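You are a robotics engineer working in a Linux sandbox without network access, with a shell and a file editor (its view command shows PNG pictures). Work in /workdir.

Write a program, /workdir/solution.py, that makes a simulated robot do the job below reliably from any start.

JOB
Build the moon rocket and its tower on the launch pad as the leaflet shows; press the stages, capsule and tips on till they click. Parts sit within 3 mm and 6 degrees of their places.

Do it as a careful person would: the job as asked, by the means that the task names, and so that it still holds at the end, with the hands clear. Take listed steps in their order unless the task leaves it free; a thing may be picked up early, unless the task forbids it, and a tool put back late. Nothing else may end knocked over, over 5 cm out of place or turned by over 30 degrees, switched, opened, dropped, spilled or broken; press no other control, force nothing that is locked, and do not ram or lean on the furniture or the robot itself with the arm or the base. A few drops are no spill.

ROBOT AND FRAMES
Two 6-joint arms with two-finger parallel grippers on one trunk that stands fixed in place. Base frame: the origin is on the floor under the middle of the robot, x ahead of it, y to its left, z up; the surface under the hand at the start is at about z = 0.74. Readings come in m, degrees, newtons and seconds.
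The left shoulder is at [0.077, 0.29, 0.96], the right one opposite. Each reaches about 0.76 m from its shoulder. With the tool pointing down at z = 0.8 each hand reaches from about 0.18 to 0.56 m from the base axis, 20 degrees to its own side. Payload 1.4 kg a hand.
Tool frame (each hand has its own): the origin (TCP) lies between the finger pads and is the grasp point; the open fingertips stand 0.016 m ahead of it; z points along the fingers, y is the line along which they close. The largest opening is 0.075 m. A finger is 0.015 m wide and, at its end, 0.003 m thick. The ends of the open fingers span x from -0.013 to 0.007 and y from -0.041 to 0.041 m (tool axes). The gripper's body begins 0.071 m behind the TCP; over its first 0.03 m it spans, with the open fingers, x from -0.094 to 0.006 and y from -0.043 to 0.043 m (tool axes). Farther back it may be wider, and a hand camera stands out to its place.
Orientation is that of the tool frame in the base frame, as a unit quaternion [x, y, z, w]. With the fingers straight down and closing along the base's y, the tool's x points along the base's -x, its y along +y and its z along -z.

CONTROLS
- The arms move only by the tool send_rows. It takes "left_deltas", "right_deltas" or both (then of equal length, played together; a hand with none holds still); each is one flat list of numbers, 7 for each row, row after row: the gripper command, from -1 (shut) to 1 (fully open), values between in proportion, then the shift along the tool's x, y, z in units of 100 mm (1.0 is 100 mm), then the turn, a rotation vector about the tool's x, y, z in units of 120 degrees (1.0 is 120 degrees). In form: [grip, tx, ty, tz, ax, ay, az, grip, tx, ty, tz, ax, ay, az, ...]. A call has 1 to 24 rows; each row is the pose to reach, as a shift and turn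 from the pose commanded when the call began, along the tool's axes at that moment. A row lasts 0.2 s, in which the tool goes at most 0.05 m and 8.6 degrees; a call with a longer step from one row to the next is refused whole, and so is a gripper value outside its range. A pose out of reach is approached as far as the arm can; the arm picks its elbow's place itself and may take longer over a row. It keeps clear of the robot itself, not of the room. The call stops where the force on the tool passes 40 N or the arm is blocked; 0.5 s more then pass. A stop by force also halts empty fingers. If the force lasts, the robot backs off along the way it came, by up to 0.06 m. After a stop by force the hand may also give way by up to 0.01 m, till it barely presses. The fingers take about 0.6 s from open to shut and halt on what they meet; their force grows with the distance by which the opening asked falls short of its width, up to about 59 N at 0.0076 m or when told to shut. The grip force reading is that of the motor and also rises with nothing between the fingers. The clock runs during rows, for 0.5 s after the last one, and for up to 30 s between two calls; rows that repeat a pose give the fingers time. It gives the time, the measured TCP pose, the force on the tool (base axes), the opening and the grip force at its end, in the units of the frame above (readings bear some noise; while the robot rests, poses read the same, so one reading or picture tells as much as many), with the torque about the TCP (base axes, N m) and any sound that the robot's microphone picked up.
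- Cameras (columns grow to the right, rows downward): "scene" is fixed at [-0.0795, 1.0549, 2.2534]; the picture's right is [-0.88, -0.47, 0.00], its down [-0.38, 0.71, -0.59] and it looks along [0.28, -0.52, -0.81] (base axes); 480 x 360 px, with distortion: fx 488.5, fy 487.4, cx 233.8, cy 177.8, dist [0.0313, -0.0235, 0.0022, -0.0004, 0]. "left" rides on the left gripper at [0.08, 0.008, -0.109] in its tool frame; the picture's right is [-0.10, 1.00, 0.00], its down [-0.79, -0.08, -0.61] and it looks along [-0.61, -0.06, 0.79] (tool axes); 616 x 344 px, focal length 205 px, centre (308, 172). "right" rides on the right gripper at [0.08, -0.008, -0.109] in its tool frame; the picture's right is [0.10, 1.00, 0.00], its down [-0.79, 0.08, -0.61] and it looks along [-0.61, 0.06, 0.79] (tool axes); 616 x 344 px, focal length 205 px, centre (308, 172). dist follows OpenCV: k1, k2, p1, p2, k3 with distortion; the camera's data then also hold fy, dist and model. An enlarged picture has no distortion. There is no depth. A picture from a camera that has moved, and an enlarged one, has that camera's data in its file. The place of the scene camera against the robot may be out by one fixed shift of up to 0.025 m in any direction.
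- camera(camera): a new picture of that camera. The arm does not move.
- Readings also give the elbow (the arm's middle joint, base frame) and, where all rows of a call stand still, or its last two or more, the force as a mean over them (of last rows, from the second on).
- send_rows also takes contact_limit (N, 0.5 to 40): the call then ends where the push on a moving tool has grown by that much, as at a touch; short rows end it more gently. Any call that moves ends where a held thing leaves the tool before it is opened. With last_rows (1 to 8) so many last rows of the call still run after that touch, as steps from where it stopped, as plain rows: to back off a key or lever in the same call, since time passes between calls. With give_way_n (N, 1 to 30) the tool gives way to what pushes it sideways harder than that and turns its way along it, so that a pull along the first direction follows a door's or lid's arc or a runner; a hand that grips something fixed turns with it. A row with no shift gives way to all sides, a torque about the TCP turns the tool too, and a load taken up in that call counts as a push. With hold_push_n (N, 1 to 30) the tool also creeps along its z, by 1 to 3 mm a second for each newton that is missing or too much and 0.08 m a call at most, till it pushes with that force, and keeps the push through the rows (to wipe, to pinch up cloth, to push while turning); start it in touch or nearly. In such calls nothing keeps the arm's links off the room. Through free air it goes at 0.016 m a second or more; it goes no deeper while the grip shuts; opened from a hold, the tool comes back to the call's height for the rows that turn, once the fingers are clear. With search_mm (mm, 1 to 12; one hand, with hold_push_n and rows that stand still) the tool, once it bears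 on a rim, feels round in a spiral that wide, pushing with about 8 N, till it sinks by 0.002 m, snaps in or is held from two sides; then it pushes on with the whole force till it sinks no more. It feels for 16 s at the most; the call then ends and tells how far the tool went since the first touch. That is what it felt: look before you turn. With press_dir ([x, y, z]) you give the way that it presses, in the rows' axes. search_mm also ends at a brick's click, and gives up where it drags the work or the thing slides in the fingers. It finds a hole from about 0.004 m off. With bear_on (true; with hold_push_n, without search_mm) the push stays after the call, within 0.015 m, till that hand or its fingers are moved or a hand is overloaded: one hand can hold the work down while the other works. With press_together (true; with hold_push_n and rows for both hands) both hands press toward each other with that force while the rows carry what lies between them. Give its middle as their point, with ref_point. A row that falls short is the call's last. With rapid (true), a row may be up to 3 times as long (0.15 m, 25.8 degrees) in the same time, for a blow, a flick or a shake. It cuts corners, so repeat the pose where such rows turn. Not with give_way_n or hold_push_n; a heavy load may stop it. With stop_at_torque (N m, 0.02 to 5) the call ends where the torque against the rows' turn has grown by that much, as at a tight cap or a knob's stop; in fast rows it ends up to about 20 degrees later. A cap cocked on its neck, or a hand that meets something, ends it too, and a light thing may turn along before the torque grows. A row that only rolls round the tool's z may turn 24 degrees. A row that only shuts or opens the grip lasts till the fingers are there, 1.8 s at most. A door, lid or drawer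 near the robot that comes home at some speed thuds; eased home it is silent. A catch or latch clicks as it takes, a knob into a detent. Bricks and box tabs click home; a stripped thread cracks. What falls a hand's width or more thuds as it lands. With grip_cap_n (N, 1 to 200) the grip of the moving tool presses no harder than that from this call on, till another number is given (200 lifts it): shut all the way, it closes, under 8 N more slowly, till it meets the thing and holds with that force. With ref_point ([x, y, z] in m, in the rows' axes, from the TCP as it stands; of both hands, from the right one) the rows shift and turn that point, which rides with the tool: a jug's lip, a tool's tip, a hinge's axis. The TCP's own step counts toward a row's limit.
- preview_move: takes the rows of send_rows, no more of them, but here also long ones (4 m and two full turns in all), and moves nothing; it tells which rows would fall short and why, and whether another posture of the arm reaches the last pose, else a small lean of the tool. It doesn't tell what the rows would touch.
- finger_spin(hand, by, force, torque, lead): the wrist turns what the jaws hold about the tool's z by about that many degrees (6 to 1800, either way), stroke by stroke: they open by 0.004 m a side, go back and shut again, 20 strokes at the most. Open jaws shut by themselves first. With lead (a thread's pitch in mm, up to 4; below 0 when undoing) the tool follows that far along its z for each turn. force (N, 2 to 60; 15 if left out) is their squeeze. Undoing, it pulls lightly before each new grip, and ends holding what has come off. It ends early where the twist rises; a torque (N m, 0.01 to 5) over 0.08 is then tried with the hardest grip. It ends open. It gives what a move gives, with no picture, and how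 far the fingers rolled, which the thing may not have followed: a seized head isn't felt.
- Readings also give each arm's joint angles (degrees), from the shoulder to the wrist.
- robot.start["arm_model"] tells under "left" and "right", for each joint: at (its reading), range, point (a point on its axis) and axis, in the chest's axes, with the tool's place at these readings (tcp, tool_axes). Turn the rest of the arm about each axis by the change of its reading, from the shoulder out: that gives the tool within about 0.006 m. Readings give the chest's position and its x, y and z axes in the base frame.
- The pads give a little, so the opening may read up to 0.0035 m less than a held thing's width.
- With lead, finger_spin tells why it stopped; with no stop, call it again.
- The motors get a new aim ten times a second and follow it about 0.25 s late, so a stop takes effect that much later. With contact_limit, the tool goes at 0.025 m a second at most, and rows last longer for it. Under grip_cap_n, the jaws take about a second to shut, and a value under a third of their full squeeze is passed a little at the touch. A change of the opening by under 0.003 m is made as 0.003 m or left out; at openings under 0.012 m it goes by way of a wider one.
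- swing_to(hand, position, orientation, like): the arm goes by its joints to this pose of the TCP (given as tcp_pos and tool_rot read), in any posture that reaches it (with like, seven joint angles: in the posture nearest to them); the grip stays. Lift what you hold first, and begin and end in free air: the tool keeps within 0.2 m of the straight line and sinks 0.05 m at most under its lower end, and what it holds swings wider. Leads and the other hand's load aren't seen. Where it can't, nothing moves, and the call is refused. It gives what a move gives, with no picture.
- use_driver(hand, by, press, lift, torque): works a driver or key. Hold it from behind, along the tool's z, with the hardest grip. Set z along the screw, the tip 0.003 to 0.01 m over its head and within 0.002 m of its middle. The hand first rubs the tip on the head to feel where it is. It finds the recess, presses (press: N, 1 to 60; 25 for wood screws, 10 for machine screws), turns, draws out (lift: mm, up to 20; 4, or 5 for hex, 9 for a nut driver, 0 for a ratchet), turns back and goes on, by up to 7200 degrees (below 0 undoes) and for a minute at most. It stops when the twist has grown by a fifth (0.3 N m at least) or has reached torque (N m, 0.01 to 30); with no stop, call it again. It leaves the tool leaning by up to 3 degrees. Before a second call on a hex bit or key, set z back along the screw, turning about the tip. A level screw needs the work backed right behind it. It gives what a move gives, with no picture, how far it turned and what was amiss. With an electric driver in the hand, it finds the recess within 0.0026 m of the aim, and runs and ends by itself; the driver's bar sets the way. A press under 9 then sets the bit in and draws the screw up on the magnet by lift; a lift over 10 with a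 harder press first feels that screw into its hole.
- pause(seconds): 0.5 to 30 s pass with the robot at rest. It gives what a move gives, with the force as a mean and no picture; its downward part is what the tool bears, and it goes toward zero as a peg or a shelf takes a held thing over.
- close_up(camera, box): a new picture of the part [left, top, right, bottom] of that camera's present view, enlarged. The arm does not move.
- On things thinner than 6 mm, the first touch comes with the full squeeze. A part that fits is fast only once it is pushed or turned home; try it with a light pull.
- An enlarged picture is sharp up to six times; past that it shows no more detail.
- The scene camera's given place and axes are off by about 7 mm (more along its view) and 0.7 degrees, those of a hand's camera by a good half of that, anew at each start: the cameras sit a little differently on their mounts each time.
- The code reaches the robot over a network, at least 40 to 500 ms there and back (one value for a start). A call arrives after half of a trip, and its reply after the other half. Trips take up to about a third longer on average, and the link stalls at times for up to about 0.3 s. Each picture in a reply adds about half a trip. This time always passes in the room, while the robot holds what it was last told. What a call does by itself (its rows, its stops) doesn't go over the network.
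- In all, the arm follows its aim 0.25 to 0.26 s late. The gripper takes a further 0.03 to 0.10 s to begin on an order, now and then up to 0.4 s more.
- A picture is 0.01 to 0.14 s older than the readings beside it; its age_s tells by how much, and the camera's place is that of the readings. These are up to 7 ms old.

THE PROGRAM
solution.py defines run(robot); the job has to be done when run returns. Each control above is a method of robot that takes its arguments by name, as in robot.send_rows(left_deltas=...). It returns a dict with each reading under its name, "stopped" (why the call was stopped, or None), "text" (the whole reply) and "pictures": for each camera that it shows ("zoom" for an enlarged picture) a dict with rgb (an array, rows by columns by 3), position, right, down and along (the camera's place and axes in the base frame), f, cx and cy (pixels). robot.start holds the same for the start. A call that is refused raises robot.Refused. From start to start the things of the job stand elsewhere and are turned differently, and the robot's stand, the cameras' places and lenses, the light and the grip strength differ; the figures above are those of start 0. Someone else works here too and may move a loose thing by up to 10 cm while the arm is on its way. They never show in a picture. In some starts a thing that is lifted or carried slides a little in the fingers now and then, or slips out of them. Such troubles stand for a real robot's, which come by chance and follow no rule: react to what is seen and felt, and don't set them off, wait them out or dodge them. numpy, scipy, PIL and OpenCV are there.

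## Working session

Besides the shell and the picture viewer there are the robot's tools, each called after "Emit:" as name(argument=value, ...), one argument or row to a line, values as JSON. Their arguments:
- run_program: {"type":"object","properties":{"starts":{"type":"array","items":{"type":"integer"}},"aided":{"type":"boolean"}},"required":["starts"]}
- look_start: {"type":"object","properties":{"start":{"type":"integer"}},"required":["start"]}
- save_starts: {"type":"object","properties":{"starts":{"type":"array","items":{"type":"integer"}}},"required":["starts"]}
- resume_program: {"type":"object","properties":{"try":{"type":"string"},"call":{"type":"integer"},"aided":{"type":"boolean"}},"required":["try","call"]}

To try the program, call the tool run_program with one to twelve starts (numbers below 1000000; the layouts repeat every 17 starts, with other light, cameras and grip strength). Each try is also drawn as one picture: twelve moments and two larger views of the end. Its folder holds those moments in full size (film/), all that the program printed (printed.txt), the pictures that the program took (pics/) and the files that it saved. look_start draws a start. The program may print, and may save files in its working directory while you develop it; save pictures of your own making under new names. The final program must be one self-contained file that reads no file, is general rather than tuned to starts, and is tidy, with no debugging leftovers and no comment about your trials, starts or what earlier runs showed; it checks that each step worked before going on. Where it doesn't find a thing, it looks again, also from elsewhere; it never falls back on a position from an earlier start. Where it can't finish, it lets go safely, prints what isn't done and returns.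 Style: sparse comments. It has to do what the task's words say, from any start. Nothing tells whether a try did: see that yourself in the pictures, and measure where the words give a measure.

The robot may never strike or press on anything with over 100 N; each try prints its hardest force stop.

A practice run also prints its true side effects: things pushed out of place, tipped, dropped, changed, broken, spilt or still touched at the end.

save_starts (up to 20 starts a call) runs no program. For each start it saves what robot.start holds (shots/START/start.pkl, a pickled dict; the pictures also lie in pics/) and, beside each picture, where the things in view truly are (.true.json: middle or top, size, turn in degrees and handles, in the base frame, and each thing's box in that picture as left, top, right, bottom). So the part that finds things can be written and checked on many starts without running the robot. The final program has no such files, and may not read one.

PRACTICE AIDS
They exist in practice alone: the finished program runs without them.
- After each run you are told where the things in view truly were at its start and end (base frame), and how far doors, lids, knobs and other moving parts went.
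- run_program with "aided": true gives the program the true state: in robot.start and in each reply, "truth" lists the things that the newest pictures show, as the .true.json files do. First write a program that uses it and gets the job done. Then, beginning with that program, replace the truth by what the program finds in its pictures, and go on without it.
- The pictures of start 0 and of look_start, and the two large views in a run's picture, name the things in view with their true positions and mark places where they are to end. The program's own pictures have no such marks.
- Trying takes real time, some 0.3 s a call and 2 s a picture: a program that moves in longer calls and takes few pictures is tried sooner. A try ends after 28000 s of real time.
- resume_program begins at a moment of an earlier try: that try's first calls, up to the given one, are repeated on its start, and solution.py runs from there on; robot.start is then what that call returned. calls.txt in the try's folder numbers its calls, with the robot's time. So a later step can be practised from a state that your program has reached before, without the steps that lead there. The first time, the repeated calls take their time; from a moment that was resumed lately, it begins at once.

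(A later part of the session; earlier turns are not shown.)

```bash
cd /workdir/dev; sed -n 1,420p job.py
```

```text
from plan import *
from contextlib import contextmanager

SURVEY = {'left': [[15, 0, 100, 70, -10, 35], [-40, 20, 80, 80, -30, 105], [25, 30, 65, 80, -10, 100],
                   [20, 30, 60, 80, 0, -40], [30, 25, 80, 75, 35, -100], [-20, -15, 110, 55, 0, -80]],
          'right': [[10, 5, 95, 75, -15, 10], [5, -5, 115, 60, -35, 100], [45, -5, 115, 20, 10, 100],
                    [15, 20, 75, 80, 10, -30], [35, 30, 70, 80, 25, -95], [5, 25, 75, 70, 5, -80]]}
PARK = {'left': rad([50, -20, 115, 50, 0, 0]), 'right': rad([-12, -25, 120, 55, 0, 0])}


class Step:
    """A step of the leaflet, in mm: the seat on the pad, how deep the part goes on and from how high it comes down."""

    def __init__(self, kind, seat, entry, rise, host):
        self.kind, self.host, self.clicks = kind, host, kind in LEDGES
        self.seat, self.entry, self.rise = turn(2, rad(seat[3])) @ shift(*np.array(seat[:3]) * MM), entry * MM, rise * MM


STEPS = [Step(TAIL, (0, 0, 0, 0), 10.5, 40, PAD),
         *(Step(FIN, (0, 36, 0, yaw), 30, 55, TAIL) for yaw in (0, 180)),
         *(Step(BOOSTER, (36, 0, 0, yaw), 11.4, 65, PAD) for yaw in (0, 180)),
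         Step(FIRST, (0, 0, 38, 0), 10, 115, TAIL),
         Step(YOKE, (0, 0, 122, 0), 26, 50, FIRST),
         *(Step(TIP, (x, y, 126, 0), 11, 50, BOOSTER) for x, y in PINS),
         Step(SECOND, (0, 0, 136, 0), 12, 45, FIRST),
         Step(CAPSULE, (0, 0, 182, 0), 9, 35, SECOND),
         Step(SPIKE, (0, 0, 209, 0), 7, 30, CAPSULE),
         Step(TOWER, (*SOCKET, 0, 0), 13.6, 40, PAD)]


class Impasse(Exception):
    """A step cannot be done."""


class Thing:
    def __init__(self, kind, T):
        self.kind, self.T, self.step = kind, T, None
        self.lost, self.sought = True, False

    def points(self):
        return apply(self.T, self.kind.skin)


def alike(kind, T, like):
    """Of the poses in which the part looks as it does at T, the one nearest to the other pose."""
    D = inv(T) @ like
    angle = np.arctan2(D[1, 0] - D[0, 1], D[0, 0] + D[1, 1])
    return T @ turn(2, angle - wrap(angle, 2 * np.pi / kind.fold) if kind.fold else angle)


def arm_body(arm, q):
    body, around = Shape(), unit([p for p in product((-1, 0, 1), repeat=3) if any(p)])
    for P, radii in ((hand_points(arm.tool(q), OPEN), HAND[:, 3]), (limb_points(arm, q), LIMB_RADII)):
        P = (P[:, None] + radii[:, None, None] * around).reshape(-1, 3)
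        body.solid(P[np.argmax(P @ around.T, 0)] / MM)
    return body.done(), np.eye(4)


class Job:
    def __init__(self, robot):
        self.arms = [Arm(robot, hand) for hand in BASE]
        self.things = [Thing(kind, shift(0.45, 0.1, MAT_Z)) for kind in KIT]
        self.pad, self.room, self.step, self.last = self.things[0], None, None, None

    # Knowing where things are

    def survey(self):
        self.arms[1].follow([PARK['right']])
        views, corner = [], None
        for arm in self.arms:
            stops = []
            for q in SURVEY[arm.hand]:
                arm.follow([rad(q)])
                tiles = arm.tiles()
                stops.append((arm.q, arm.play, tiles))
            arm.follow([PARK[arm.hand]])
            seen = arm.calibrate(stops)
            own = mat_corner(seen)
            corner = own if corner is None else corner
            arm.shift_frame(corner - own)
            views += [v.posed(shift(*(corner - own)) @ v.T) for v in seen]
        self.room = Room(corner)
        self.room.find_leaflet(views)
        self.room.find_cloth(views)
        for thing in self.search(views, np.zeros(2), 1):
            if thing.kind in STANDS:
                self.room.fixtures.append((STANDS[thing.kind], thing.T))

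    def search(self, views, centre, radius, level=None):
        found, search = [], Search(self.room, views, centre - radius, centre + radius, self.bodies(), level)
        for kind, fit in search.find([t.kind for t in self.things if t.lost]):
            thing = min((t for t in self.things if t.lost and t.kind is kind), key=lambda t: norm((t.T - fit.T)[:2, 3]))
            if thing is self.pad:
                self.move_pad(kind.resting(fit.T, self.room))
            thing.T, thing.lost, thing.sought = kind.resting(fit.T, self.room), False, False
            found.append(thing)
        return found

    def look_round(self, point, count=3):
        """Pictures of a place from several sides."""
        rng, choices, views, sides = np.random.default_rng(len(self.arms[0].cal.seen)), [], [], [EZ * -1]
        for arm in self.arms:
            qs = rng.uniform(rad([-80, -25, 50, -20, -50, -110]), rad([80, 50, 130, 80, 50, 110]), (20000, 6))
            C = arm.cal.camera(qs)
            away, local = C[:, :3, 3] - point, apply(inv(C), point[None])[:, 0]
            good = norm(unit(local) - (0, -0.35, 0.94), axis=1) < 0.3
            good &= (np.abs(norm(away, axis=1) - 0.27) < 0.06) & (unit(away)[:, 2] > 0.6) & (leeway(arm.hand, qs) > rad(5))
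            qs, away = qs[good][:150], away[good][:150]
            free = self.space(arm).along(arm, qs) > 0.025 if len(qs) else []
            choices += [(arm, q, side) for q, side in zip(qs[free], unit(away[free]))]
        while choices and len(sides) <= count:
            arm, q, side = choices.pop(int(np.argmax([norm(c[2] - sides, axis=1).min() + c[2][2] for c in choices])))
            self.clear_way(arm)
            if self.space(arm).route(arm, q) is not None:
                self.go(arm, q, OPEN)
                views += arm.recalibrate(arm.tiles())
                sides.append(side)
        return views

    def seek(self, thing):
        """Looks for a lost thing: round its last place, then all over the table."""
        patches = [(*(self.room.low + (0.16, y)), MAT_Z) for y in (0.05, 0.28, 0.52, 0.75)]
        last, views = np.r_[thing.T[:2, 3], np.clip(thing.T[2, 3] - 0.08, MAT_Z, 0.86)], []
        for point in [last] + sorted(np.array(patches), key=lambda p: norm(p - last)):
            fresh = self.look_round(point)
            fit = self.measure(thing, views_of(thing.points(), fresh), 0.004, 0.002)
            if self.perched(thing, self.step) and fit.score > thing.kind.need + 0.1 and fit.count > 40:
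                thing.T, thing.lost = fit.T, False
                return
            for other in self.things:
                if not other.lost and not other.step and norm((other.T[:3, 3] - point)[:2]) < 0.16:
                    fit = self.measure(other, views_of(other.points(), fresh), 0.004, 0.002)
                    other.lost = fit.count > 80 and fit.score < 0.7 * other.kind.need
            views += fresh
            self.search(views, point[:2], 0.2 if point is last else 0.3)
            for support in self.assembly():
                if thing.lost and not self.pad.lost and support.kind in (PAD, YOKE) and norm((support.T[:3, 3] - point)[:2]) < 0.3:
                    self.search(views, support.T[:2, 3], support.kind.shape.radius, support.T[2, 3] + 0.004 * (support.kind is YOKE))
            if not thing.lost:
                return
        thing.sought = True

    def bodies(self, *skip):
        return [(t.kind.shape, t.T) for t in self.things if t not in skip and not t.lost]

    def screens(self, *skip):
        return [(shape, T, -0.001) for shape, T in self.bodies(*skip)]

    def assembly(self):
        return [t for t in self.things if t.step or t is self.pad]

    def move_pad(self, T):
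        change = T @ inv(self.pad.T)
        for thing in self.assembly():
            thing.T = change @ thing.T

    def measure(self, thing, views, reach, loose):
        spread = (loose, loose, 0.0008, 0.03, 0.03, 30 * loose)
        return fit_pose(thing.kind.shape, thing.T, views, spread, reach, self.screens(thing)) if views else Fit(thing.T, 0.0, 0, None)

    def sight(self, arm, thing, reach, loose):
        """Takes a close look at a part that is to be picked up."""
        fit = self.measure(thing, [arm.look(thing.points(), 2000 * reach + 4)], reach, loose)
        if fit.score < thing.kind.need or fit.count < 15:
            thing.lost = True
            raise Setback('the %s is not where it was' % thing.kind.name)
        thing.T = alike(thing.kind, fit.T, thing.T)

    def sight_pad(self, arm):
        """The pad's pose as the arm sees it from where it is."""
        built = self.assembly()
        group = Group([(t.kind.shape, inv(self.pad.T) @ t.T) for t in built], np.zeros(3))
        views = arm.recalibrate([arm.look(np.vstack([t.points() for t in built]), 12)])
        screens = self.screens(arm.held, *built) + [(arm.held.kind.shape, arm.tool() @ arm.hold, -0.002)]
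        fits = []
        for step in 0.008 * np.array([(0, 0, 0), EX, -EX, EY, -EY, EZ, -EZ]):
            if max((f.score for f in fits), default=0) < 0.42:
                fits.append(fit_pose(group, shift(*step) @ self.pad.T, views, (0.004, 0.004, 0.002, 0.008, 0.008, 0.03), 0.008, screens, 500))
        fit = max(fits, key=lambda f: f.score)
        if fit.score < 0.3:
            self.pad.lost = fit.count > 100
            raise Setback('the pad is not where it was')
        self.move_pad(fit.T)
        return fit.T

    def sight_host(self, arm, step, goal):
        """The part's seat, from a close look at what it goes on."""
        thing, kind = arm.held, step.kind
        host = min((t for t in self.assembly() if t.kind is step.host), key=lambda t: norm((t.T - goal)[:2, 3]))
        nominal = self.pad.T @ (host.step.seat if host.step else np.eye(4))
        around = apply(shift(z=step.entry) @ goal, kind.skin[kind.skin[:, 2] < 0.02] * (1.6, 1.6, 0))
        views = [arm.look(np.vstack([apply(arm.tool() @ arm.hold, kind.skin), around, around - 0.02 * EZ]), 14)]
        self.check_hold(arm, views)
        held = [(kind.shape, arm.tool() @ arm.hold, -0.001)]
        spread = (0.0012, 0.0012, 0.0004, 0.005, 0.005, 0.03 if host.step else 0.005)
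        fit = fit_pose(host.kind.shape, host.T, views, spread, 0.003, self.screens(thing, host) + held)
        return alike(host.kind, fit.T, nominal) @ inv(nominal) @ goal

    def check_hold(self, arm, views=None, fresh=False):
        """Measures how the part sits in the fingers; a change within the picture's doubt is left out."""
        views = views or [arm.look(apply(arm.tool() @ arm.hold, arm.held.kind.skin), 18)]
        kind, T, screens = arm.held.kind, arm.tool(), self.screens(arm.held)
        spread = np.array([0.0015, 0.0005, 0.0015, 0.03, 0.06, 0.03])
        fit = fit_pose(kind.shape, T @ arm.hold, views, spread, 0.004, screens, axes=T[:3, :3])
        first = fit.score
        if first < kind.need + 0.12:
            for angle, (x, z) in product(rad([0, 12, -12, 28, -28]), ((0, 0), (0, 0.006), (0.006, 0.002), (-0.006, 0.002))):
                other = fit_pose(kind.shape, T @ shift(x, 0, z) @ turn(1, angle) @ arm.hold, views, 2.5 * spread, 0.005, screens, 200, T[:3, :3])
                fit = other if other.score > max(fit.score, first + 0.15) and other.count > 0.5 * fit.count else fit
        if fit.score < 0.8 * kind.need:
            raise Setback('the %s has shifted in the fingers' % kind.name)
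        found, middle = alike(kind, fit.T, T @ arm.hold), shift(*kind.shape.middle)
        change = gap(T @ arm.hold @ middle, found @ middle)
        if fresh or change @ np.linalg.solve(fit.cov, change) > 9:
            arm.hold = inv(T) @ found

    # Moving through the room

    def robot_bodies(self, arm, parked=False):
        return [(TRUNK, arm.cal.base())] + [arm_body(a, PARK[a.hand] if parked else a.q) for a in self.arms if a is not arm]

    def space(self, arm, *skip, parked=False):
        robot = self.robot_bodies(arm, parked) if arm else []
        return Space(self.room, self.bodies(*skip) + self.room.fixtures + self.room.leaflet + robot)

    def go(self, arm, goal, opening=None):
        """Through free air to the joint angles or the pose."""
        goal = arm.joints(goal) if goal.ndim > 1 else goal
        arm.opening = opening or arm.opening
        way = None if np.isnan(goal).any() else self.space(arm, arm.held).route(arm, goal)
        if way is None:
            raise Setback('there is no free way for the %s hand' % arm.hand)
        if not arm.follow(way, 0.03 if arm.held else 0.04):
            raise Setback('the %s hand was stopped: %s' % (arm.hand, arm.stopped))

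    def clear_way(self, arm=None):
        for other in self.arms:
            if other is not arm and np.abs(other.q - PARK[other.hand]).max() > rad(5):
                self.go(other, PARK[other.hand])

    def planner(self, thing, holds=HOLDS):
        spaces = {None: self.space(None, thing)}
        for arm in self.arms:
            spaces[arm] = self.space(arm, thing, parked=True)
            spaces[arm, 'robot'] = Space(self.room, self.robot_bodies(arm, True))
        return Planner(self.arms, holds[thing.kind], spaces)

    # Handling parts

    def widest(self, thing, T, width, gaps):
        """The opening that leaves the fingers most room on both their sides."""
        openings = np.minimum(width + 2 * np.array(gaps), OPEN)
        space = self.space(None, thing)
        free = np.min([space.hand(np.tile(T @ shift(z=-back), (len(gaps), 1, 1)), openings, floor=4) for back in (0, 0.01, 0.025)], 0)
        return openings[np.argmax(np.minimum(free, (openings - width) / 2))]

    @contextmanager
    def approach(self, thing, move, opening):
        """Brings the hand up to the part by sight and gives the pose to take; backs off after a setback."""
        arm, thing.T = move.arm, move.start
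        self.go(arm, thing.T @ move.H @ shift(z=-BACK), opening)
        arm.recalibrate([arm.picture(arm.pixels(apply(thing.T, thing.kind.shape.middle)), 2.0)])
        self.sight(arm, thing, 0.006, 0.004)
        try:
            arm.reach(thing.T @ move.H @ shift(z=-0.02), 0.012)
            self.sight(arm, thing, 0.003, 0.002)
            yield thing.T @ move.H
        except Setback:
            arm.line(thing.T @ move.H @ shift(z=-BACK), 0.012)
            raise

    def pick(self, thing, move):
        arm, kind = move.arm, thing.kind
        opening = self.widest(thing, move.start @ move.H, move.width, (0.002, 0.003, 0.004, 0.006, 0.008, 0.01))
        with self.approach(thing, move, opening) as grasp:
            arm.reach(grasp @ shift(z=-0.008), 0.006)
            arm.reach(grasp, 0.004)
            arm.settle(grasp, 0.0018, 2)
            arm.grip(0)
            if not max(0.002, move.width - 0.005) < arm.width < move.width + 0.003:
                arm.grip(opening)
                raise Setback('the fingers closed beside the ' + kind.name)
        arm.held, arm.hold = thing, inv(arm.tool()) @ thing.T
        arm.hold = shift(y=(inv(move.H) - arm.hold)[1, 3]) @ arm.hold
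        arm.line(shift(z=LIFT) @ grasp, 0.008)
        arm.line(shift(z=LIFT + 0.01) @ grasp @ shift(z=-0.025))
        self.check_hold(arm, fresh=True)

    def let_go(self, arm):
        thing, T = arm.held, arm.tool()
        thing.T, arm.held = T @ arm.hold, None
        arm.grip(self.widest(thing, T, arm.width + 0.002, (0.002, 0.003, 0.004, 0.006)), 3)

    def back_off(self, arm):
        arm.line(arm.tool() @ shift(z=-BACK), 0.012)

    def set_down(self, move, careful=True):
        arm, thing = move.arm, move.arm.held
        end = alike(thing.kind, move.end, move.end @ move.H @ arm.hold) @ inv(arm.hold)
        self.go(arm, shift(z=LIFT + 0.01) @ end @ shift(z=-0.025))
        arm.recalibrate([arm.picture(arm.pixels(apply(move.end, thing.kind.shape.middle)), 2.0)])
        if careful:
            self.check_hold(arm)
        end = alike(thing.kind, move.end, end @ arm.hold) @ inv(arm.hold)
        arm.line(shift(z=0.007) @ end, 0.008)
        arm.line(shift(z=-0.002) @ end, 0.003, free=False)
        self.let_go(arm)
        thing.T = shift(*(thing.T[:3, 3] - move.end[:3, 3]) * (1, 1, 0)) @ move.rest
        self.back_off(arm)

    def free_hands(self):
        for arm in self.arms:
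            if arm.held:
                move = self.planner(arm.held).way_out(arm)
                if move is None:
                    spot = shift(*self.planner(arm.held).spots(1)[0] - (arm.tool() @ arm.hold)[:3, 3]) @ arm.tool()
                    lowest = min(apply(spot @ arm.hold, arm.held.kind.skin)[:, 2].min(), (hand_points(spot, arm.width)[:, 2] - HAND[:, 3]).min())
                    end = shift(z=MAT_Z + 0.002 - lowest) @ spot @ arm.hold
                    move = Move(arm, inv(arm.hold), arm.width, None, end, end, 0)
                self.set_down(move, False)

    def lower(self, arm, aim, step):
        """Feeds the part down, wiggling it where it sticks. True once it is in."""
        def height():
            return (arm.tool() @ arm.hold - aim)[2, 3]
        end = aim @ inv(arm.hold)
        while height() > (0.5 * step.entry if step.clicks else 0.0015):
            before = height()
            enough = max(before - 0.003, 0.0015)
            arm.line(shift(z=max(before - 0.008, -0.003)) @ end, 0.003, free=False)
            if height() > enough:
                ahead = unit(np.r_[(aim - arm.tool() @ arm.hold)[:2, 3], 0])
                sways = [ahead, ahead, np.cross(EZ, ahead), -ahead, -ahead, np.cross(ahead, EZ), ahead, 0, 0]
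                arm.push(shift(z=height() - 0.003) @ end, [2.2 * sway - 2.5 * EZ for sway in sways])
                if height() > enough:
                    return height() < min(0.003, 0.35 * step.entry)
        return True

    def press(self, arm, T, point, forces):
        """Presses harder and harder till the part clicks or the hand gives way, then eases off."""
        for force in forces:
            held = arm.push(T, [-EZ * f for f in (force - 2.5, force - 1, force, force)], point)
            if not held or self.clicked() or norm(gap(T, arm.tool())[:3]) > 0.005 + 0.0004 * force:
                break
        arm.push(arm.tool() if arm.stopped else T, [-EZ * f for f in np.linspace(force * held, -2, int(force / 4) + 3)[1:]], point)

    def press_home(self, thing, move):
        """Presses a part that sits on its seat with the fingertips on its ledge, where they cannot slide."""
        arm = move.arm
        with self.approach(thing, move, move.width + 0.008) as T:
            arm.reach(shift(z=0.004) @ T, 0.005)
            arm.settle(shift(z=0.004) @ T, 0.0015)
            arm.grip(move.width, 3)
            arm.line(shift(z=-0.007) @ T, 0.002, free=False)
            if not -0.005 < (arm.tool() - T)[2, 3] < 0.004:
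                raise Setback('the fingers missed the ' + thing.kind.name)
            self.press(arm, arm.tool(), apply(arm.tool(), 0.018 * EZ), (6, 12, 17, 21, 25, 28, 31, 34, 37))
            arm.grip(move.width + 0.008, 3)
        self.back_off(arm)
        if not self.clicked():
            raise Setback('the %s has not clicked' % thing.kind.name)

    def seat(self, step, move):
        arm, thing, kind = move.arm, move.arm.held, step.kind
        spin = inv(self.pad.T @ step.seat) @ alike(kind, move.end, move.end @ move.H @ arm.hold)
        berth = shift(y=0.003 * (kind is FIN))
        self.go(arm, shift(z=step.rise) @ self.pad.T @ step.seat @ spin @ berth @ inv(arm.hold))
        self.check_hold(arm)
        goal, allowance = self.sight_pad(arm) @ step.seat @ spin, np.zeros(3)
        end = goal @ inv(arm.hold)
        if not joint_room(arm.joints(end)) > 0 or self.space(None, thing).hand(end[None], arm.width + 0.001)[0] < -0.0025:
            raise Setback('the %s cannot be put on as it sits in the fingers' % kind.name)
        arm.settle(shift(z=step.rise) @ goal @ berth @ inv(arm.hold), 0.002, 2)
        try:
            arm.reach(shift(z=step.entry + 0.009) @ goal @ berth @ inv(arm.hold), 0.008)
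            for attempt in range(10):
                aim = self.sight_host(arm, step, goal)
                scatter = 0.0007 * np.sqrt(max(0, attempt - 1)) * np.array([np.cos(2.4 * attempt), np.sin(2.4 * attempt), 0])
                arm.line(shift(*allowance + scatter + (step.entry + 0.003) * EZ) @ aim @ inv(arm.hold), 0.004)
                if self.lower(arm, shift(*allowance + scatter) @ aim, step):
                    break
                allowance = (allowance + 0.6 * (aim[:3, 3] + scatter - (arm.tool() @ arm.hold)[:3, 3]) * (1, 1, 0)).clip(-0.004, 0.004)
                arm.line(shift(z=step.entry + 0.009 - (arm.tool() @ arm.hold - aim)[2, 3]) @ arm.tool(), 0.005, free=False)
            else:
                raise Setback('the %s does not go on' % kind.name)
            end = shift(*(arm.tool() @ arm.hold - aim)[:2, 3] / 2) @ aim @ inv(arm.hold)
            self.press(arm, end, aim[:3, 3], (5, 11, 15, 18, 21, 24) if step.clicks else (4,))
        except Setback:
            arm.line(shift(z=step.rise - (arm.tool() @ arm.hold - goal)[2, 3]) @ arm.tool(), 0.008)
            raise
        self.let_go(arm)
        thing.T = aim
        self.back_off(arm)
        self.confirm(arm, thing, step)

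    def confirm(self, arm, thing, step):
        """Checks that the part has stayed on its seat and is home."""
        aim = thing.T
        fit = fit_pose(thing.kind.shape, aim, [arm.look(thing.points(), 14)], (0.002,) * 3 + (0.04,) * 3, 0.004, self.screens(thing))
        off = gap(aim, fit.T)
        if not self.clicked():
            if fit.score < 0.7 * thing.kind.need and fit.count > 15:
                thing.lost = True
                raise Setback('the %s has not stayed on' % thing.kind.name)
            if step.clicks or off[2] > 0.003 or norm(off[:2]) > 0.004 or norm(off[3:5]) > rad(6):
                thing.T = fit.T
                raise Setback('the %s is not home yet' % thing.kind.name)
        thing.T, thing.step = moved(aim, off * (1, 1, 0, 0, 0, 1)), step

    # The job

    def clicked(self):
        return any(arm.clicked for arm in self.arms)

    def perched(self, thing, step):
        """Whether a part that has to click sits on its seat."""
        D = inv(self.pad.T @ step.seat) @ thing.T
        return step.clicks and norm(D[:2, 3]) < 0.007 and -0.005 < D[2, 3] < 0.6 * step.entry and D[2, 2] > 0.98

    def advance(self, step, shunned):
```

```bash
cd /workdir/dev; sed -n 420,470p job.py; cat plan.py; cat devrun.py sol_dev.py
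```

```text
    def advance(self, step, shunned):
        """One move of a part: to its seat, to a spot from where it gets there, or down on its seat."""
        self.free_hands()
        for thing in self.things:
            if thing.lost and (not thing.sought or thing is self.pad):
                self.seek(thing)
        parts = [t for t in self.things if t.kind is step.kind and not t.step]
        if all(t.lost for t in parts):
            self.seek(parts[0])
        parts = [t for t in parts if not t.lost and not self.pad.lost]
        for thing in sorted(parts, key=lambda t: (t is not self.last, norm((t.T - self.pad.T)[:2, 3]))):
            if self.perched(thing, step) and self.clicked():
                thing.T, thing.step = self.pad.T @ step.seat, step
                return
            pressing = self.perched(thing, step) and sum(m.end is None for m in shunned[-3:]) < 3
            planner = self.planner(thing, LEDGES if pressing else HOLDS)
            move = planner.visit(thing.T, step, shunned) if pressing else planner.plan(thing.T, self.pad.T @ step.seat, step, shunned)
            if move:
                break
        else:
            raise Impasse('the %s %s' % (step.kind.name, 'cannot be brought to its seat' if parts else 'or the pad is nowhere to be seen'))
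        self.last = thing
        shunned.append(move)
        self.clear_way(move.arm)
        if pressing:
            return self.press_home(thing, move)
        self.pick(thing, move)
        self.seat(step, move) if move.rest is None else self.set_down(move)
        shunned.pop()

    def do(self, step):
        self.step, shunned, tries = step, [], 0
        for arm in self.arms:
            arm.clicked = False
        while not any(t.step is step for t in self.things):
            tries += 1
            if tries > 16:
                raise Impasse('the %s would not go on' % step.kind.name)
            try:
                self.advance(step, shunned)
            except Setback as why:
                print('%s; trying again' % why)
from find import *
from arm import *

TRUNK = Shape().box(-200, 140, -420, 420, 0, 950, False).done()
BACK, LIFT = 0.05, 0.018
HOP = 1.0


def hand_spheres():
    """Rows of x, y, z and radius in the tool's frame, and the side to which the opening moves the sphere."""
    rows = []
    for z in (16, 12.5, 9, 5, 1, -3, -8, -13, -19, -26, -34, -43, -53, -62):
        thick = np.interp(z, (-55, -12.5, 16), (25.5, 7.7, 2.9)) / 2
        far = np.interp(z, (-52, -45, -35, -25, -15, -5, 5, 17.5), (-95, -80, -61, -48, -37, -28, -19, -8))
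        for t in np.linspace(0, 1, 4 if z > 10 else 6):
            r = max(1.45, thick * (1 - 0.5 * t))
            rows += [((6 - r) * (1 - t) + (far + r) * t, side * r, z, r, side / MM) for side in (-1, 1)]
    rows += [(x, y, -79, 15, 0) for x in np.linspace(-83, -5, 5) for y in np.linspace(-32, 32, 4)]
    rows += [(-44, 0, z, 36, 0) for z in range(-110, -200, -28)] + [(x, 0, -125, 15, 0) for x in (0, 20, 40, 60)]
    return np.array(rows + [(89, y, -121, 26, 0) for y in (-8, 8)]) * MM


HAND = hand_spheres()
LIMB_RADII = np.array([50, 42, 42, 42, 42, 47, 35, 35, 35, 35, 35]) * MM


def hand_points(T, opening):
    columns = np.concatenate([T[..., :3, :], T[..., :3, 1:2] * np.asarray(opening)[..., None, None] / 2], -1)
    return np.swapaxes(columns @ np.c_[HAND[:, :3], np.ones(len(HAND)), HAND[:, 4]].T, -1, -2)


def limb_points(arm, q):
    """Centres of spheres along the forearm and the wrist."""
    F = arm.cal.base() @ np.stack(frames(arm.hand, q + arm.cal.p[6:12])[2:5:2])
    forearm = [(0, 0, 0)] + [(-FORE_OFF, 0, z) for z in np.linspace(0.04, FORE, 5)]
    return np.concatenate([apply(F[0], forearm), apply(F[1], np.outer(np.linspace(-0.07, 0.07, 5), EX))], -2)


class Space:
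    """The room and the bodies in it, as obstacles."""

    def __init__(self, room, bodies):
        self.room = room
        self.bodies = [(shape, inv(T), P.min(0), P.max(0)) for shape, T in bodies for P in [apply(T, shape.points)]]

    def clearance(self, P, radii, most=0.02, floor=2.5):
        """The least distance of each set of spheres; that from the floor counts so many times, or not at all."""
        radii = radii + np.zeros(P.shape[1])
        lows, highs = P - radii[:, None] - most, P + radii[:, None] + most
        d = np.minimum((P[..., 2] - self.room.floor(P, 0.003) - radii) * floor, most) if floor else np.full(P.shape[:2], most)
        lowest, highest = lows.min((0, 1), initial=9), highs.max((0, 1), initial=-9)
        for shape, back, low, high in self.bodies:
            if (lowest < high).all() and (highest > low).all():
                near = lows[..., 2] < high[2]
                for k in (0, 1):
                    near &= (lows[..., k] < high[k]) & (highs[..., k] > low[k])
                i, j = np.divmod(np.flatnonzero(near), len(radii))
                if len(i):
                    d[i, j] = np.minimum(d[i, j], shape.distance(apply(back, P[i, j])) - radii[j])
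        return d.min(-1)

    def hand(self, T, opening, **options):
        opening = np.broadcast_to(opening, len(T))
        return np.concatenate([self.clearance(hand_points(T[k:k + 200], opening[k:k + 200]), HAND[:, 3], **options)
                               for k in range(0, len(T) + 1, 200)])

    def along(self, arm, qs):
        """Clearance of the whole arm and of what it holds, at each set of joint angles."""
        T, options = arm.tool(qs), dict(most=0.03, floor=1)
        d = np.minimum(self.hand(T, max(arm.opening, arm.width), **options), self.clearance(limb_points(arm, qs), LIMB_RADII, **options))
        if arm.held:
            d = np.minimum(d, self.clearance(apply(T @ arm.hold, arm.held.kind.skin), 0.0, **options))
        return d

    def route(self, arm, goal):
        """Joint angles to pass on a free way to the goal; None if there is none."""
        ends, rng = np.array([arm.q, goal]), np.random.default_rng(1)
        T = arm.tool(ends)
        tight = self.along(arm, ends) - 0.001
        vias = [[q] for q in ends]
        for q, Te, out in zip(ends, T, vias):
            for height in (0.04, 0.09, 0.16):
                out += [arm.joints(shift(z=height) @ Te), arm.joints(shift(z=height / 2) @ Te @ shift(z=-height / 2))]
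            out += [q + (rad([0, -10, 90, 70, 0, 0]) - q) * (0, k, k, k, k, 0) for k in (0.3, 0.6, 1)]
            out += [q + rng.normal(rad([0, -12, -8, 0, 0, 0]), rad([15, 10, 12, 15, 15, 25])) for _ in range(8)]
        known = {}

        def slack(a, b):
            if (id(a), id(b)) not in known:
                qs = np.linspace(a, b, int(np.abs(b - a).max() / rad(2.5)) + 2)
                apart = norm(arm.tool(qs)[:, None, :3, 3] - T[:, :3, 3], axis=2) + 0.05 * np.abs(qs[:, None] - ends).max(2)
                known[id(a), id(b)] = (self.along(arm, qs) - np.minimum((tight + 0.15 * apart).min(1), 0.025)).min()
            return known[id(a), id(b)]

        ways = [[vias[0][0], a, b, vias[1][0]] for a, b in product(*vias) if min(joint_room(a), joint_room(b)) >= 0]
        ways.sort(key=lambda way: norm(np.diff(way, axis=0) * (1, 1, 1, 0.6, 0.5, 0.4), axis=1).sum())
        for least in (0, -0.006):
            for way in ways:
                if all(slack(way[k], way[k + 1]) >= least for k in (0, 2, 1)):
                    return way[1:]
        return None


class Holds:
    """Ways to hold a kind of part: poses of the tool in the part's frame, with the width and a cost for each."""

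    def __init__(self, kind, found):
        self.kind, (self.H, self.width, self.cost) = kind, map(np.array, zip(*found))
        self.spins = turn(2, np.linspace(0, 2 * np.pi, kind.fold or 24, endpoint=False))


def gripping(kind, grips, steepest, on_pad=((-1, 6), (-1, 11)), askew=()):
    """A grip is (x, y, lowest z, highest z, direction of closing, width, heights to aim at, cost), in mm and degrees."""
    found = []
    for x, y, low, high, closing, width, heights, cost in grips:
        line = np.array([(x, y, z) for z in np.arange(low + 0.25, high, 0.5)]) * MM
        for z, tilt, (across, depth) in product(heights, np.arange(-steepest, steepest + 1, 7.5), on_pad):
            H = shift(x * MM, y * MM, z * MM) @ turn(2, rad(closing - 90)) @ turn(1, rad(180 + tilt)) @ shift(-across * MM, 0, -depth * MM)
            u, _, w = apply(inv(H), line).T / MM
            touch = 0.5 * ((u > -8) & (u < 5.5) & (w > -10) & (w < 16)).sum()
            if touch >= min(6, (high - low) / 2):
                found.append((H, width * MM, cost + 0.5 * np.exp((6 - touch) / 3) + 0.04 * max(0, depth - 9) * abs(np.sin(rad(tilt)))))
    for angle, side, tilt, (across, depth) in product(askew, (-1, 1), (0, 15, -15, 30, -30, 37.5, -37.5, -45, -52.5), on_pad[1:]):
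        for A in turn(0, rad([side * angle, side * angle + 180])):
            P = kind.shape.points[np.abs(kind.shape.points[:, 0]) < 1e-6]
            along = P @ A[:3, 1]
            middle = (P[along < along.min() + 1e-4].mean(0) + P[along > along.max() - 1e-4].mean(0)) / 2
            found.append((shift(*middle) @ A @ turn(1, rad(90 + tilt)) @ shift(-across * MM, 0, -depth * MM), np.ptp(along), 0.5 + 0.04 * depth))

    def fits(H, width, _):
        P = hand_points(H @ shift(z=-np.array([0, 0.01, 0.025])), width + 0.001)
        return (kind.shape.distance(P) - HAND[:, 3] > 0.006 * (HAND[:, 4] == 0)).all()
    return Holds(kind, [hold for hold in found if fits(*hold)])


def bearing(kind, height, width, leeway):
    """The fingertips stand on a ledge at either side of the part; they are level at a tilt of -15 degrees."""
    found = []
    for tilt in np.arange(-leeway, leeway + 1, 7.5):
        H = turn(1, rad(165 + tilt))
        ends = apply(H, [(-0.0076, 0, 0.0195), (0.0054, 0, 0.016)])
        found.append((shift(*height * MM * EZ - np.average(ends, 0, np.exp(-ends[:, 2] / 0.002))) @ H, width * MM, (tilt / leeway) ** 2))
    return Holds(kind, found)


HOLDS = {holds.kind: holds for holds in (
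    gripping(TAIL, [(0, 0, 0, 48, c, 44, (28, 38), 0.001 * abs(c)) for c in (-50, -25, 0, 25, 50)], 90),
    gripping(FIN, [(0, y, 12, top, c, 4, (top - 18, top - 10), 0) for y, top in ((-2, 54), (6, 46), (14, 36)) for c in (0, 180)], 45),
    gripping(BOOSTER, [(0, 17, 12, 122, c, 25, (100, 112), 0) for c in (0, 180)] + [(0, 0, 12, 122, 90, 59, (35, 75, 95, 112), 0.15)]
             + [(0, 0, 12, 122, 90 + c, 25 + 34 * np.cos(rad(c)), (35, 70, 105), 0.5 + abs(c) / 40) for c in (-16, -8, 8, 16)], 90),
    gripping(FIRST, [(0, 0, 10, 84, 90, 44, (45, 62, 75), 0), (0, 0, 84, 108, 90, 24, (92, 99), 0.1)], 105),
    gripping(YOKE, [(0, 0, 0, 14, c, 44, (7, 9, 11), 0.005 * abs(c - 90)) for c in (75, 90, 105)], 45),
    gripping(TIP, [(0, 0, 0, 14, 90, 25, (7, 9, 11), 0)], 135, ((-1, 6), (-1, 11), (-1, 13)), (45, 67, 90)),
    gripping(SECOND, [(0, 0, 26, 46, 90, 35, (36, 40), 0), (0, 0, 0, 14, 90, 44, (7, 10), 0.15)], 135, askew=(65, 90)),
    gripping(CAPSULE, [(0, 0, 0, 11, 90, 35, (5.5, 7, 9), 0), (0, 0, 27, 34, 90, 7, (31.5, 33), 0.8)], 135, ((-1, 6), (-1, 11), (1, 14)), (90,)),
    gripping(SPIKE, [(0, 0, 0, 16, 90, 15, (8, 11), 0)], 135, ((-1, 6), (-1, 11), (-1, 13), (2.5, 13), (-5, 13)), (75, 90)),
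    gripping(TOWER, [(0, 0, 0, 170, 90, 22, (115, 140, 158), 0)], 90))}
LEDGES = {holds.kind: holds for holds in (
    bearing(FIRST, 84, 27, 30), bearing(TIP, 29, 14, 15), bearing(SECOND, 46, 19, 30), bearing(CAPSULE, 27, 9.5, 30))}
LEANS = {TIP: (7, 14, 21), SPIKE: (4, 8), CAPSULE: (10, 20, 30), SECOND: (7, 14)}


class Planner:
    """Chooses the arm and hold that take a part to its seat, by way of free spots on the mat where needed."""

    def __init__(self, arms, holds, spaces):
        self.arms, self.kind, self.holds, self.spaces = arms, holds.kind, holds, spaces

    def rate(self, poses, step=None, among=True):
        """The cost of each arm's being at each of the part's poses with each hold, at the step's seat or else on the table."""
        holds, around = self.holds, self.spaces[None]
        rise, tight, press, care = (step.rise, 0.0025, 0.3 * step.clicks, 1) if step else (LIFT, 0.004, 0, 0.4)
        cost = np.full((len(poses), len(self.arms), len(holds.H)), np.inf)
        level = poses[:, 2, :3] @ holds.H[:, :3, 1].T
        i, j = np.nonzero((poses[:, 2, :3] @ holds.H[:, :3, 2].T < -0.25) & (np.abs(level) < 0.55) & among)
        T = poses[i] @ holds.H[j]
        lowest = T[:, 2, :3] @ HAND[:, :3].T + T[:, 2, 3:] + np.outer(T[:, 2, 1] * holds.width[j] / 2, HAND[:, 4]) - HAND[:, 3]
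        keep = lowest.min(1) > around.room.floor(poses[i, :3, 3], -0.03) - 0.002
        i, j, T = i[keep], j[keep], T[keep]
        q = np.array([arm.joints(T) for arm in self.arms])
        keep = (joint_room(q) > rad(5)).any(0)
        i, j, T, q, free = i[keep], j[keep], T[keep], q[:, keep], np.full(keep.sum(), 1.0)
        for up, back, widen in ((0, 0, 0.004), (0, 0, 0), (0, 0.015, 0.004), (0, 0.04, 0.004), (LIFT, 0, 0)):
            free = np.minimum(free, around.hand(shift(z=up) @ T @ shift(z=-back), holds.width[j] + widen))
            keep = free > -0.0012
            i, j, T, q, free = i[keep], j[keep], T[keep], q[:, keep], free[keep]
        for a, arm in enumerate(self.arms):
            room = leeway(arm.hand, np.array([q[a], arm.joints(T @ shift(z=-BACK)), arm.joints(shift(z=rise) @ T)])).min(0)
            k = np.nonzero(room > rad(4))[0]
            limbs = limb_points(arm, q[a, k])
            wide = np.minimum(self.spaces[arm].clearance(limbs, LIMB_RADII, floor=1), self.spaces[arm, 'robot'].hand(T[k], holds.width[j[k]], floor=0))
            lever = norm(limbs[:, 5, :2] - poses[i[k], :2, 3], axis=1)
            awkward = 2 * np.exp((rad(36) - q[a, k, 2]) / rad(7)) + 2 * np.maximum(0, T[k, 2, :3] @ arm.eye[:3, 2] + 0.4)
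            cost[i[k], a, j[k]] = (1.5 * np.exp(-free[k] / tight) + 3 * (free[k] < 0.0003) + 0.8 * np.exp((rad(4) - room[k]) / rad(7)) + 2 * level[i[k], j[k]] ** 2 + care * awkward
                                   + 0.3 * (1 + T[k, 2, 2]) + press * (lever / 0.1) ** 2 + np.where(wide > 0.004, np.exp(-np.abs(wide) / 0.005), np.inf))
        return cost.reshape(len(poses), -1)

    def spots(self, count):
        space = self.spaces[None]
        P = lattice(space.room.low + 0.03, space.room.high - 0.025, 0.01, MAT_Z + 0.012).reshape(-1, 3)
        free = space.clearance(P[:, None], 0.0, 0.08, 0)
        between = np.mean([arm.cal.base()[:3, 3] + BASE[arm.hand] for arm in self.arms], 0) + 0.32 * EX
        worth = np.where(free > norm(self.kind.shape.high[:2]) * 0.75 + 0.014, free - 0.2 * norm((P - between)[:, :2], axis=1), -np.inf)
        out = []
        while len(out) < count and worth.max() > -np.inf:
            out.append((*P[np.argmax(worth), :2], MAT_Z))
            worth[norm(P - P[np.argmax(worth)], axis=1) < 0.045] = -np.inf
        return out

    def stopovers(self, spot, rest):
        """For each way to rest at the spot: the costs of picking up and of setting down, and the poses to set down."""
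        kind, spins, upright = self.kind, self.holds.spins, rest[2, 2] > 0.99
        yaws = np.arange(0, 2 * np.pi / (kind.fold or 24) - 0.01 if upright else 6.28, rad(22.5 if upright else 30))
        states = shift(*spot) @ turn(2, yaws) @ rest
        free = self.spaces[None].clearance(apply(states, kind.skin) + EZ * 0.001, 0.0, floor=0)
        out = []
        for state, room in zip(states[free > 0.008], free[free > 0.008]):
            poses = state @ spins
            pick = self.rate(poses) + np.exp(-room / 0.006)
            place = pick
            for lean in LEANS.get(kind, ()) if upright else ():
                for side in (-1, 1):
                    tipped = turn(1, rad(side * lean))
                    leaning = shift(z=-apply(tipped, kind.shape.points)[:, 2].min()) @ state @ spins @ tipped
                    flat = (side * self.holds.H[:, 0, 2] > 0.7) & (place.min(0).reshape(len(self.arms), -1).min(0) > 1)
                    place = np.vstack([place, self.rate(leaning, among=flat) + 0.8 * (lean / LEANS[kind][-1]) ** 2])
                    poses = np.concatenate([poses, leaning])
            out.append((pick.min(0), place.min(0), poses[place.argmin(0)], state))
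        return out

    def fees(self, shunned):
        """What it costs to take each hold with each arm; more where a move like it has failed."""
        fee = HOP + np.tile(self.holds.cost, (len(self.arms), 1))
        for move in shunned:
            apart = norm(logr(move.H[:3, :3].T @ self.holds.H[:, :3, :3]), axis=1)
            fee[self.arms.index(move.arm)] += 1.2 * np.exp(-apart / rad(25))
        return fee.ravel()

    def visit(self, T, step, shunned=()):
        """The best way to get at a part that stays on its seat."""
        poses = T @ self.holds.spins
        cost = self.rate(poses, step) + self.fees(shunned)
        k, a, j = np.unravel_index(np.argmin(cost), (len(poses), len(self.arms), len(self.holds.H)))
        return Move(self.arms[a], self.holds.H[j], self.holds.width[j], poses[k], None, None, cost.min()) if cost.min() < np.inf else None

    def plan(self, T, seat, step, shunned=()):
        """The first move: arm, hold, the part's pose as it is taken and as it is left, and how it will rest."""
        kind, spins = self.kind, self.holds.spins
        if not kind.fold and T[2, 2] < 0.99:
            T = frame_z(T[:3, 2], -EZ, T[:3, 3])
        fee, start, end = self.fees(shunned), self.rate(T @ spins), self.rate(seat @ spins, step)
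        stops = [(np.full(len(fee), np.inf), end.min(0), (seat @ spins)[end.argmin(0)], None)]
        batches = [(spot, kind.rests[0]) for spot in self.spots(10)] + [(spot, rest) for rest in kind.rests[1:2] for spot in self.spots(4)]
        for k in range(len(batches) + 1):
            pick, place, onward = np.array([s[0] for s in stops]), np.array([s[1] for s in stops]), np.r_[0, [np.inf] * (len(stops) - 1)]
            for _ in range(3):
                onward[1:] = (pick + fee + (place + onward[:, None]).min(0)).min(1)[1:]
            total = start.min(0) + fee + (place + onward[:, None]).min(0)
            if k == len(batches) or total.min() < 2.1 + (0.9 + 0.1 * k) * (k > 2):
                break
            stops += self.stopovers(*batches[k])
        best = np.argmin(total)
        if np.isinf(total[best]):
            return None
        stop = stops[np.argmin(place[:, best] + onward)]
        a, j = divmod(best, len(self.holds.H))
        return Move(self.arms[a], self.holds.H[j], self.holds.width[j], (T @ spins)[np.argmin(start[:, best])], stop[2][best], stop[3], total[best])

    def way_out(self, arm):
        """A move that leaves the part on the mat as it now sits in the fingers."""
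        self.arms, self.holds = [arm], Holds(self.kind, [(inv(arm.hold), arm.width + 0.001, 0)])
        stops = [(place[0] + 0.7 * k + 3 * norm((state - arm.tool())[:2, 3]), end[0], state) for k, rest in enumerate(self.kind.rests[:2])
                 for spot in self.spots(5) for _, place, end, state in self.stopovers(spot, rest)]
        cost, end, state = min(stops, key=lambda s: s[0], default=(np.inf, None, None))
        return Move(arm, self.holds.H[0], arm.width, None, end, state, cost) if cost < np.inf else None


class Move:
    def __init__(self, arm, H, width, start, end, rest, cost):
        self.arm, self.H, self.width, self.start, self.end, self.rest, self.cost = arm, H, width, start, end, rest, cost
"""Development wrapper: tracing, overlays and checkpoints round the real program."""
import os,sys,json,pickle,time,traceback,io
os.environ['OMP_NUM_THREADS']=os.environ['OPENBLAS_NUM_THREADS']='1'
import job as J, arm as A, tools, cv2, numpy as np
from job import *
cv2.setNumThreads(1)
np.set_printoptions(precision=1,suppress=True,linewidth=200)
class Spy:
    def __init__(s,robot): s.robot=robot; s.start=robot.start; s.n=0; s.truth={}; s.Refused=robot.Refused; s.t=0
    def __getattr__(s,name):
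        f=getattr(s.robot,name)
        def call(**k):
            s.n+=1; r=f(**k); s.last=r; s.t=r.get('time',s.t)
            if r.get('truth'): s.truth=r['truth']
            if name in('send_rows','pause'):
                t=[l for l in r['text'].split('\n') if not l.startswith(('left_','right_','time','chest','left ','right ','stops so far'))]
                if r['stopped'] or t: log('   !!',r['stopped'],t)
            return r
        return call
OUT=None; SPY=None; CFG={}
def log(*a):
    print('%4d'%SPY.n,*a,file=OUT,flush=True)
def mm(v): return np.r_[v[:3]*1000,deg(v[3:])] if len(v)==6 else np.asarray(v)*1000
KINDS={k.name:k for k in KIT}; SHAPES={id(k.shape):k.name for k in KIT}
class P(pickle.Pickler):
    def persistent_id(s,o):
        if isinstance(o,Kind): return ('k',o.name)
        if isinstance(o,Step): return ('s',STEPS.index(o))
        if isinstance(o,Spy): return ('r',0)
class U(pickle.Unpickler):
    def persistent_load(s,p): return {'k':lambda:KINDS[p[1]],'s':lambda:STEPS[p[1]],'r':lambda:SPY}[p[0]]()
def wrapm(cls,name,before=None,after=None):
    f=getattr(cls,name)
    def g(*a,**k):
        if before: before(*a,**k)
        r=f(*a,**k)
        if after: after(r,*a,**k)
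        return r
    setattr(cls,name,g)
def truth_of(name,near):
    from t4 import NAME
    th=SPY.truth if isinstance(SPY.truth,list) else SPY.truth.get('things',[])
    c=[t for t in th if t['name'] in NAME and NAME[t['name']].name==name]
    if not c: return ''
    t=min(c,key=lambda t:norm(near-t['centre'])); return 'true %s y%s t%s'%(mm(np.array(t['centre'])-near),t['yaw'],t['tilt'])
def install():
    os.makedirs('ov',exist_ok=True); os.makedirs('ck',exist_ok=True)
    def fitted(r,shape,T,views,*a,**k):
        who=sys._getframe(2).f_code.co_name; name=SHAPES.get(id(shape),'group')
        log('  fit',who,name,'sc %.2f n %d'%(r.score,r.count),'d',mm(gap(T@shift(*shape.middle),r.T@shift(*shape.middle))),'sd',mm(np.sqrt(np.diag(r.cov)))[:3],truth_of(name,apply(r.T,shape.middle)))
        oth=a[2] if len(a)>2 else k.get('others',())
        cv2.imwrite('ov/%04d_%s_%s.jpg'%(SPY.n,who,name.replace(' ','')),tools.draw(views[-1],[(shape,r.T)],1,0.8,oth),[1,80])
        if CFG.get('keep'):
            vs=[v.posed(v.T) for v in views]
            for v in vs: v.cache={}
            with open('ov/%04d_%s_%s.pkl'%(SPY.n,who,name.replace(' ','')),'wb') as f: P(f).dump((shape,T,vs,a,k))
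    wrapm(J,'fit_pose',after=fitted)
    def ck(job,*a,**k):
        with open('ck/%d.pkl'%SPY.n,'wb') as f: P(f).dump(job)
    def planned(m,pl,T,*a,**k):
        tilt=lambda T:deg(np.arccos(-T[2,2]))*(1 if T[2,0]>0 else -1)
        log('PLAN t%.0f cpu%.0f'%(SPY.t,time.process_time()),pl.kind.name,mm(T[:3,3]),m and '%s cost %.1f w%.0f tilt %.0f->%.0f %s H%s'%(m.arm.hand,m.cost,m.width*1000,tilt(m.start@m.H),tilt((m.start if m.end is None else m.end)@m.H),'visit' if m.end is None else 'seat' if m.rest is None else 'rest %s %.0f'%(mm(m.rest[:3,3]),deg(np.arccos(m.rest[2,2]))),mm(m.H[:3,3])))
    wrapm(Job,'advance',ck); wrapm(Planner,'plan',after=planned); wrapm(Planner,'visit',after=planned)
    for n in ('seat','set_down','seek','press_home'): wrapm(Job,n,lambda job,*a,n=n,**k:log(n))
    def at(tag):
        def f(r,arm,T,*a,**k): log('  '+tag,'err',mm(gap(T,arm.tool())),'F',arm.force,'w %.1f'%(arm.width*1000),*([np.array(a[0])[-1]] if tag=='push' else []))
        return f
    for n in ('line','settle','push'): wrapm(Arm,n,after=at(n))
    wrapm(Arm,'grip',after=lambda r,arm,*a,**k:log('  grip %.1f -> %.1f'%(arm.opening*1000,arm.width*1000),'f',SPY.last[arm.hand+'_gripper_force']))
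    wrapm(Job,'go',after=lambda r,job,arm,*a,**k:log('  go',arm.hand,deg(arm.q).round()))
    wrapm(Arm,'recalibrate',after=lambda r,arm,vs:log('  cal n%d'%len(arm.cal.seen),mm(gap(vs[0].T,r[0].T))))
    wrapm(Job,'lower',after=lambda r,job,arm,aim,step:log('LOWER',step.kind.name,r,mm(gap(aim,arm.tool()@arm.hold))))
    wrapm(Job,'search',after=lambda r,job,*a:log('SEARCH',[(t.kind.name,mm(t.T[:3,3]).round(),round(deg(np.arccos(t.T[2,2].clip(-1,1))))) for t in r] if len(r)<5 else len(r),'lost',[t.kind.name for t in job.things if t.lost]))
    wrapm(Job,'confirm',after=lambda r,job,arm,thing,step:log('DONE',step.kind.name,job.clicked()))
    wrapm(Setback,'__init__',lambda s,*a:log('SETBACK',*a))
def run(robot,main):
    global OUT,SPY
    OUT=open('trace.txt','w'); SPY=Spy(robot)
    if os.path.exists('/workdir/dev/cfg.json'): CFG.update(json.load(open('/workdir/dev/cfg.json')))
    install(); job=None
    if robot.start.get('time',1)>0.01:
        job=U(open(CFG['resume'],'rb')).load(); SPY.n=int(os.path.basename(CFG['resume'])[:-4])
    try: main(SPY,job,CFG)
    except Exception:
        traceback.print_exc(file=OUT); print(traceback.format_exc()[-400:])
    pickle.dump(A.LOG,open('log.pkl','wb'))
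    log('END t%.0f cpu%.0f'%(SPY.t,time.process_time()))
import sys
sys.path.insert(0,'/workdir/dev')
import devrun
from job import *
def main(robot,job,cfg):
    if job is None:
        job=Job(robot); job.survey()
    for step in STEPS[:cfg.get('steps',99)]:
        job.do(step)
    job.clear_way()
def run(robot): devrun.run(robot,main)
```

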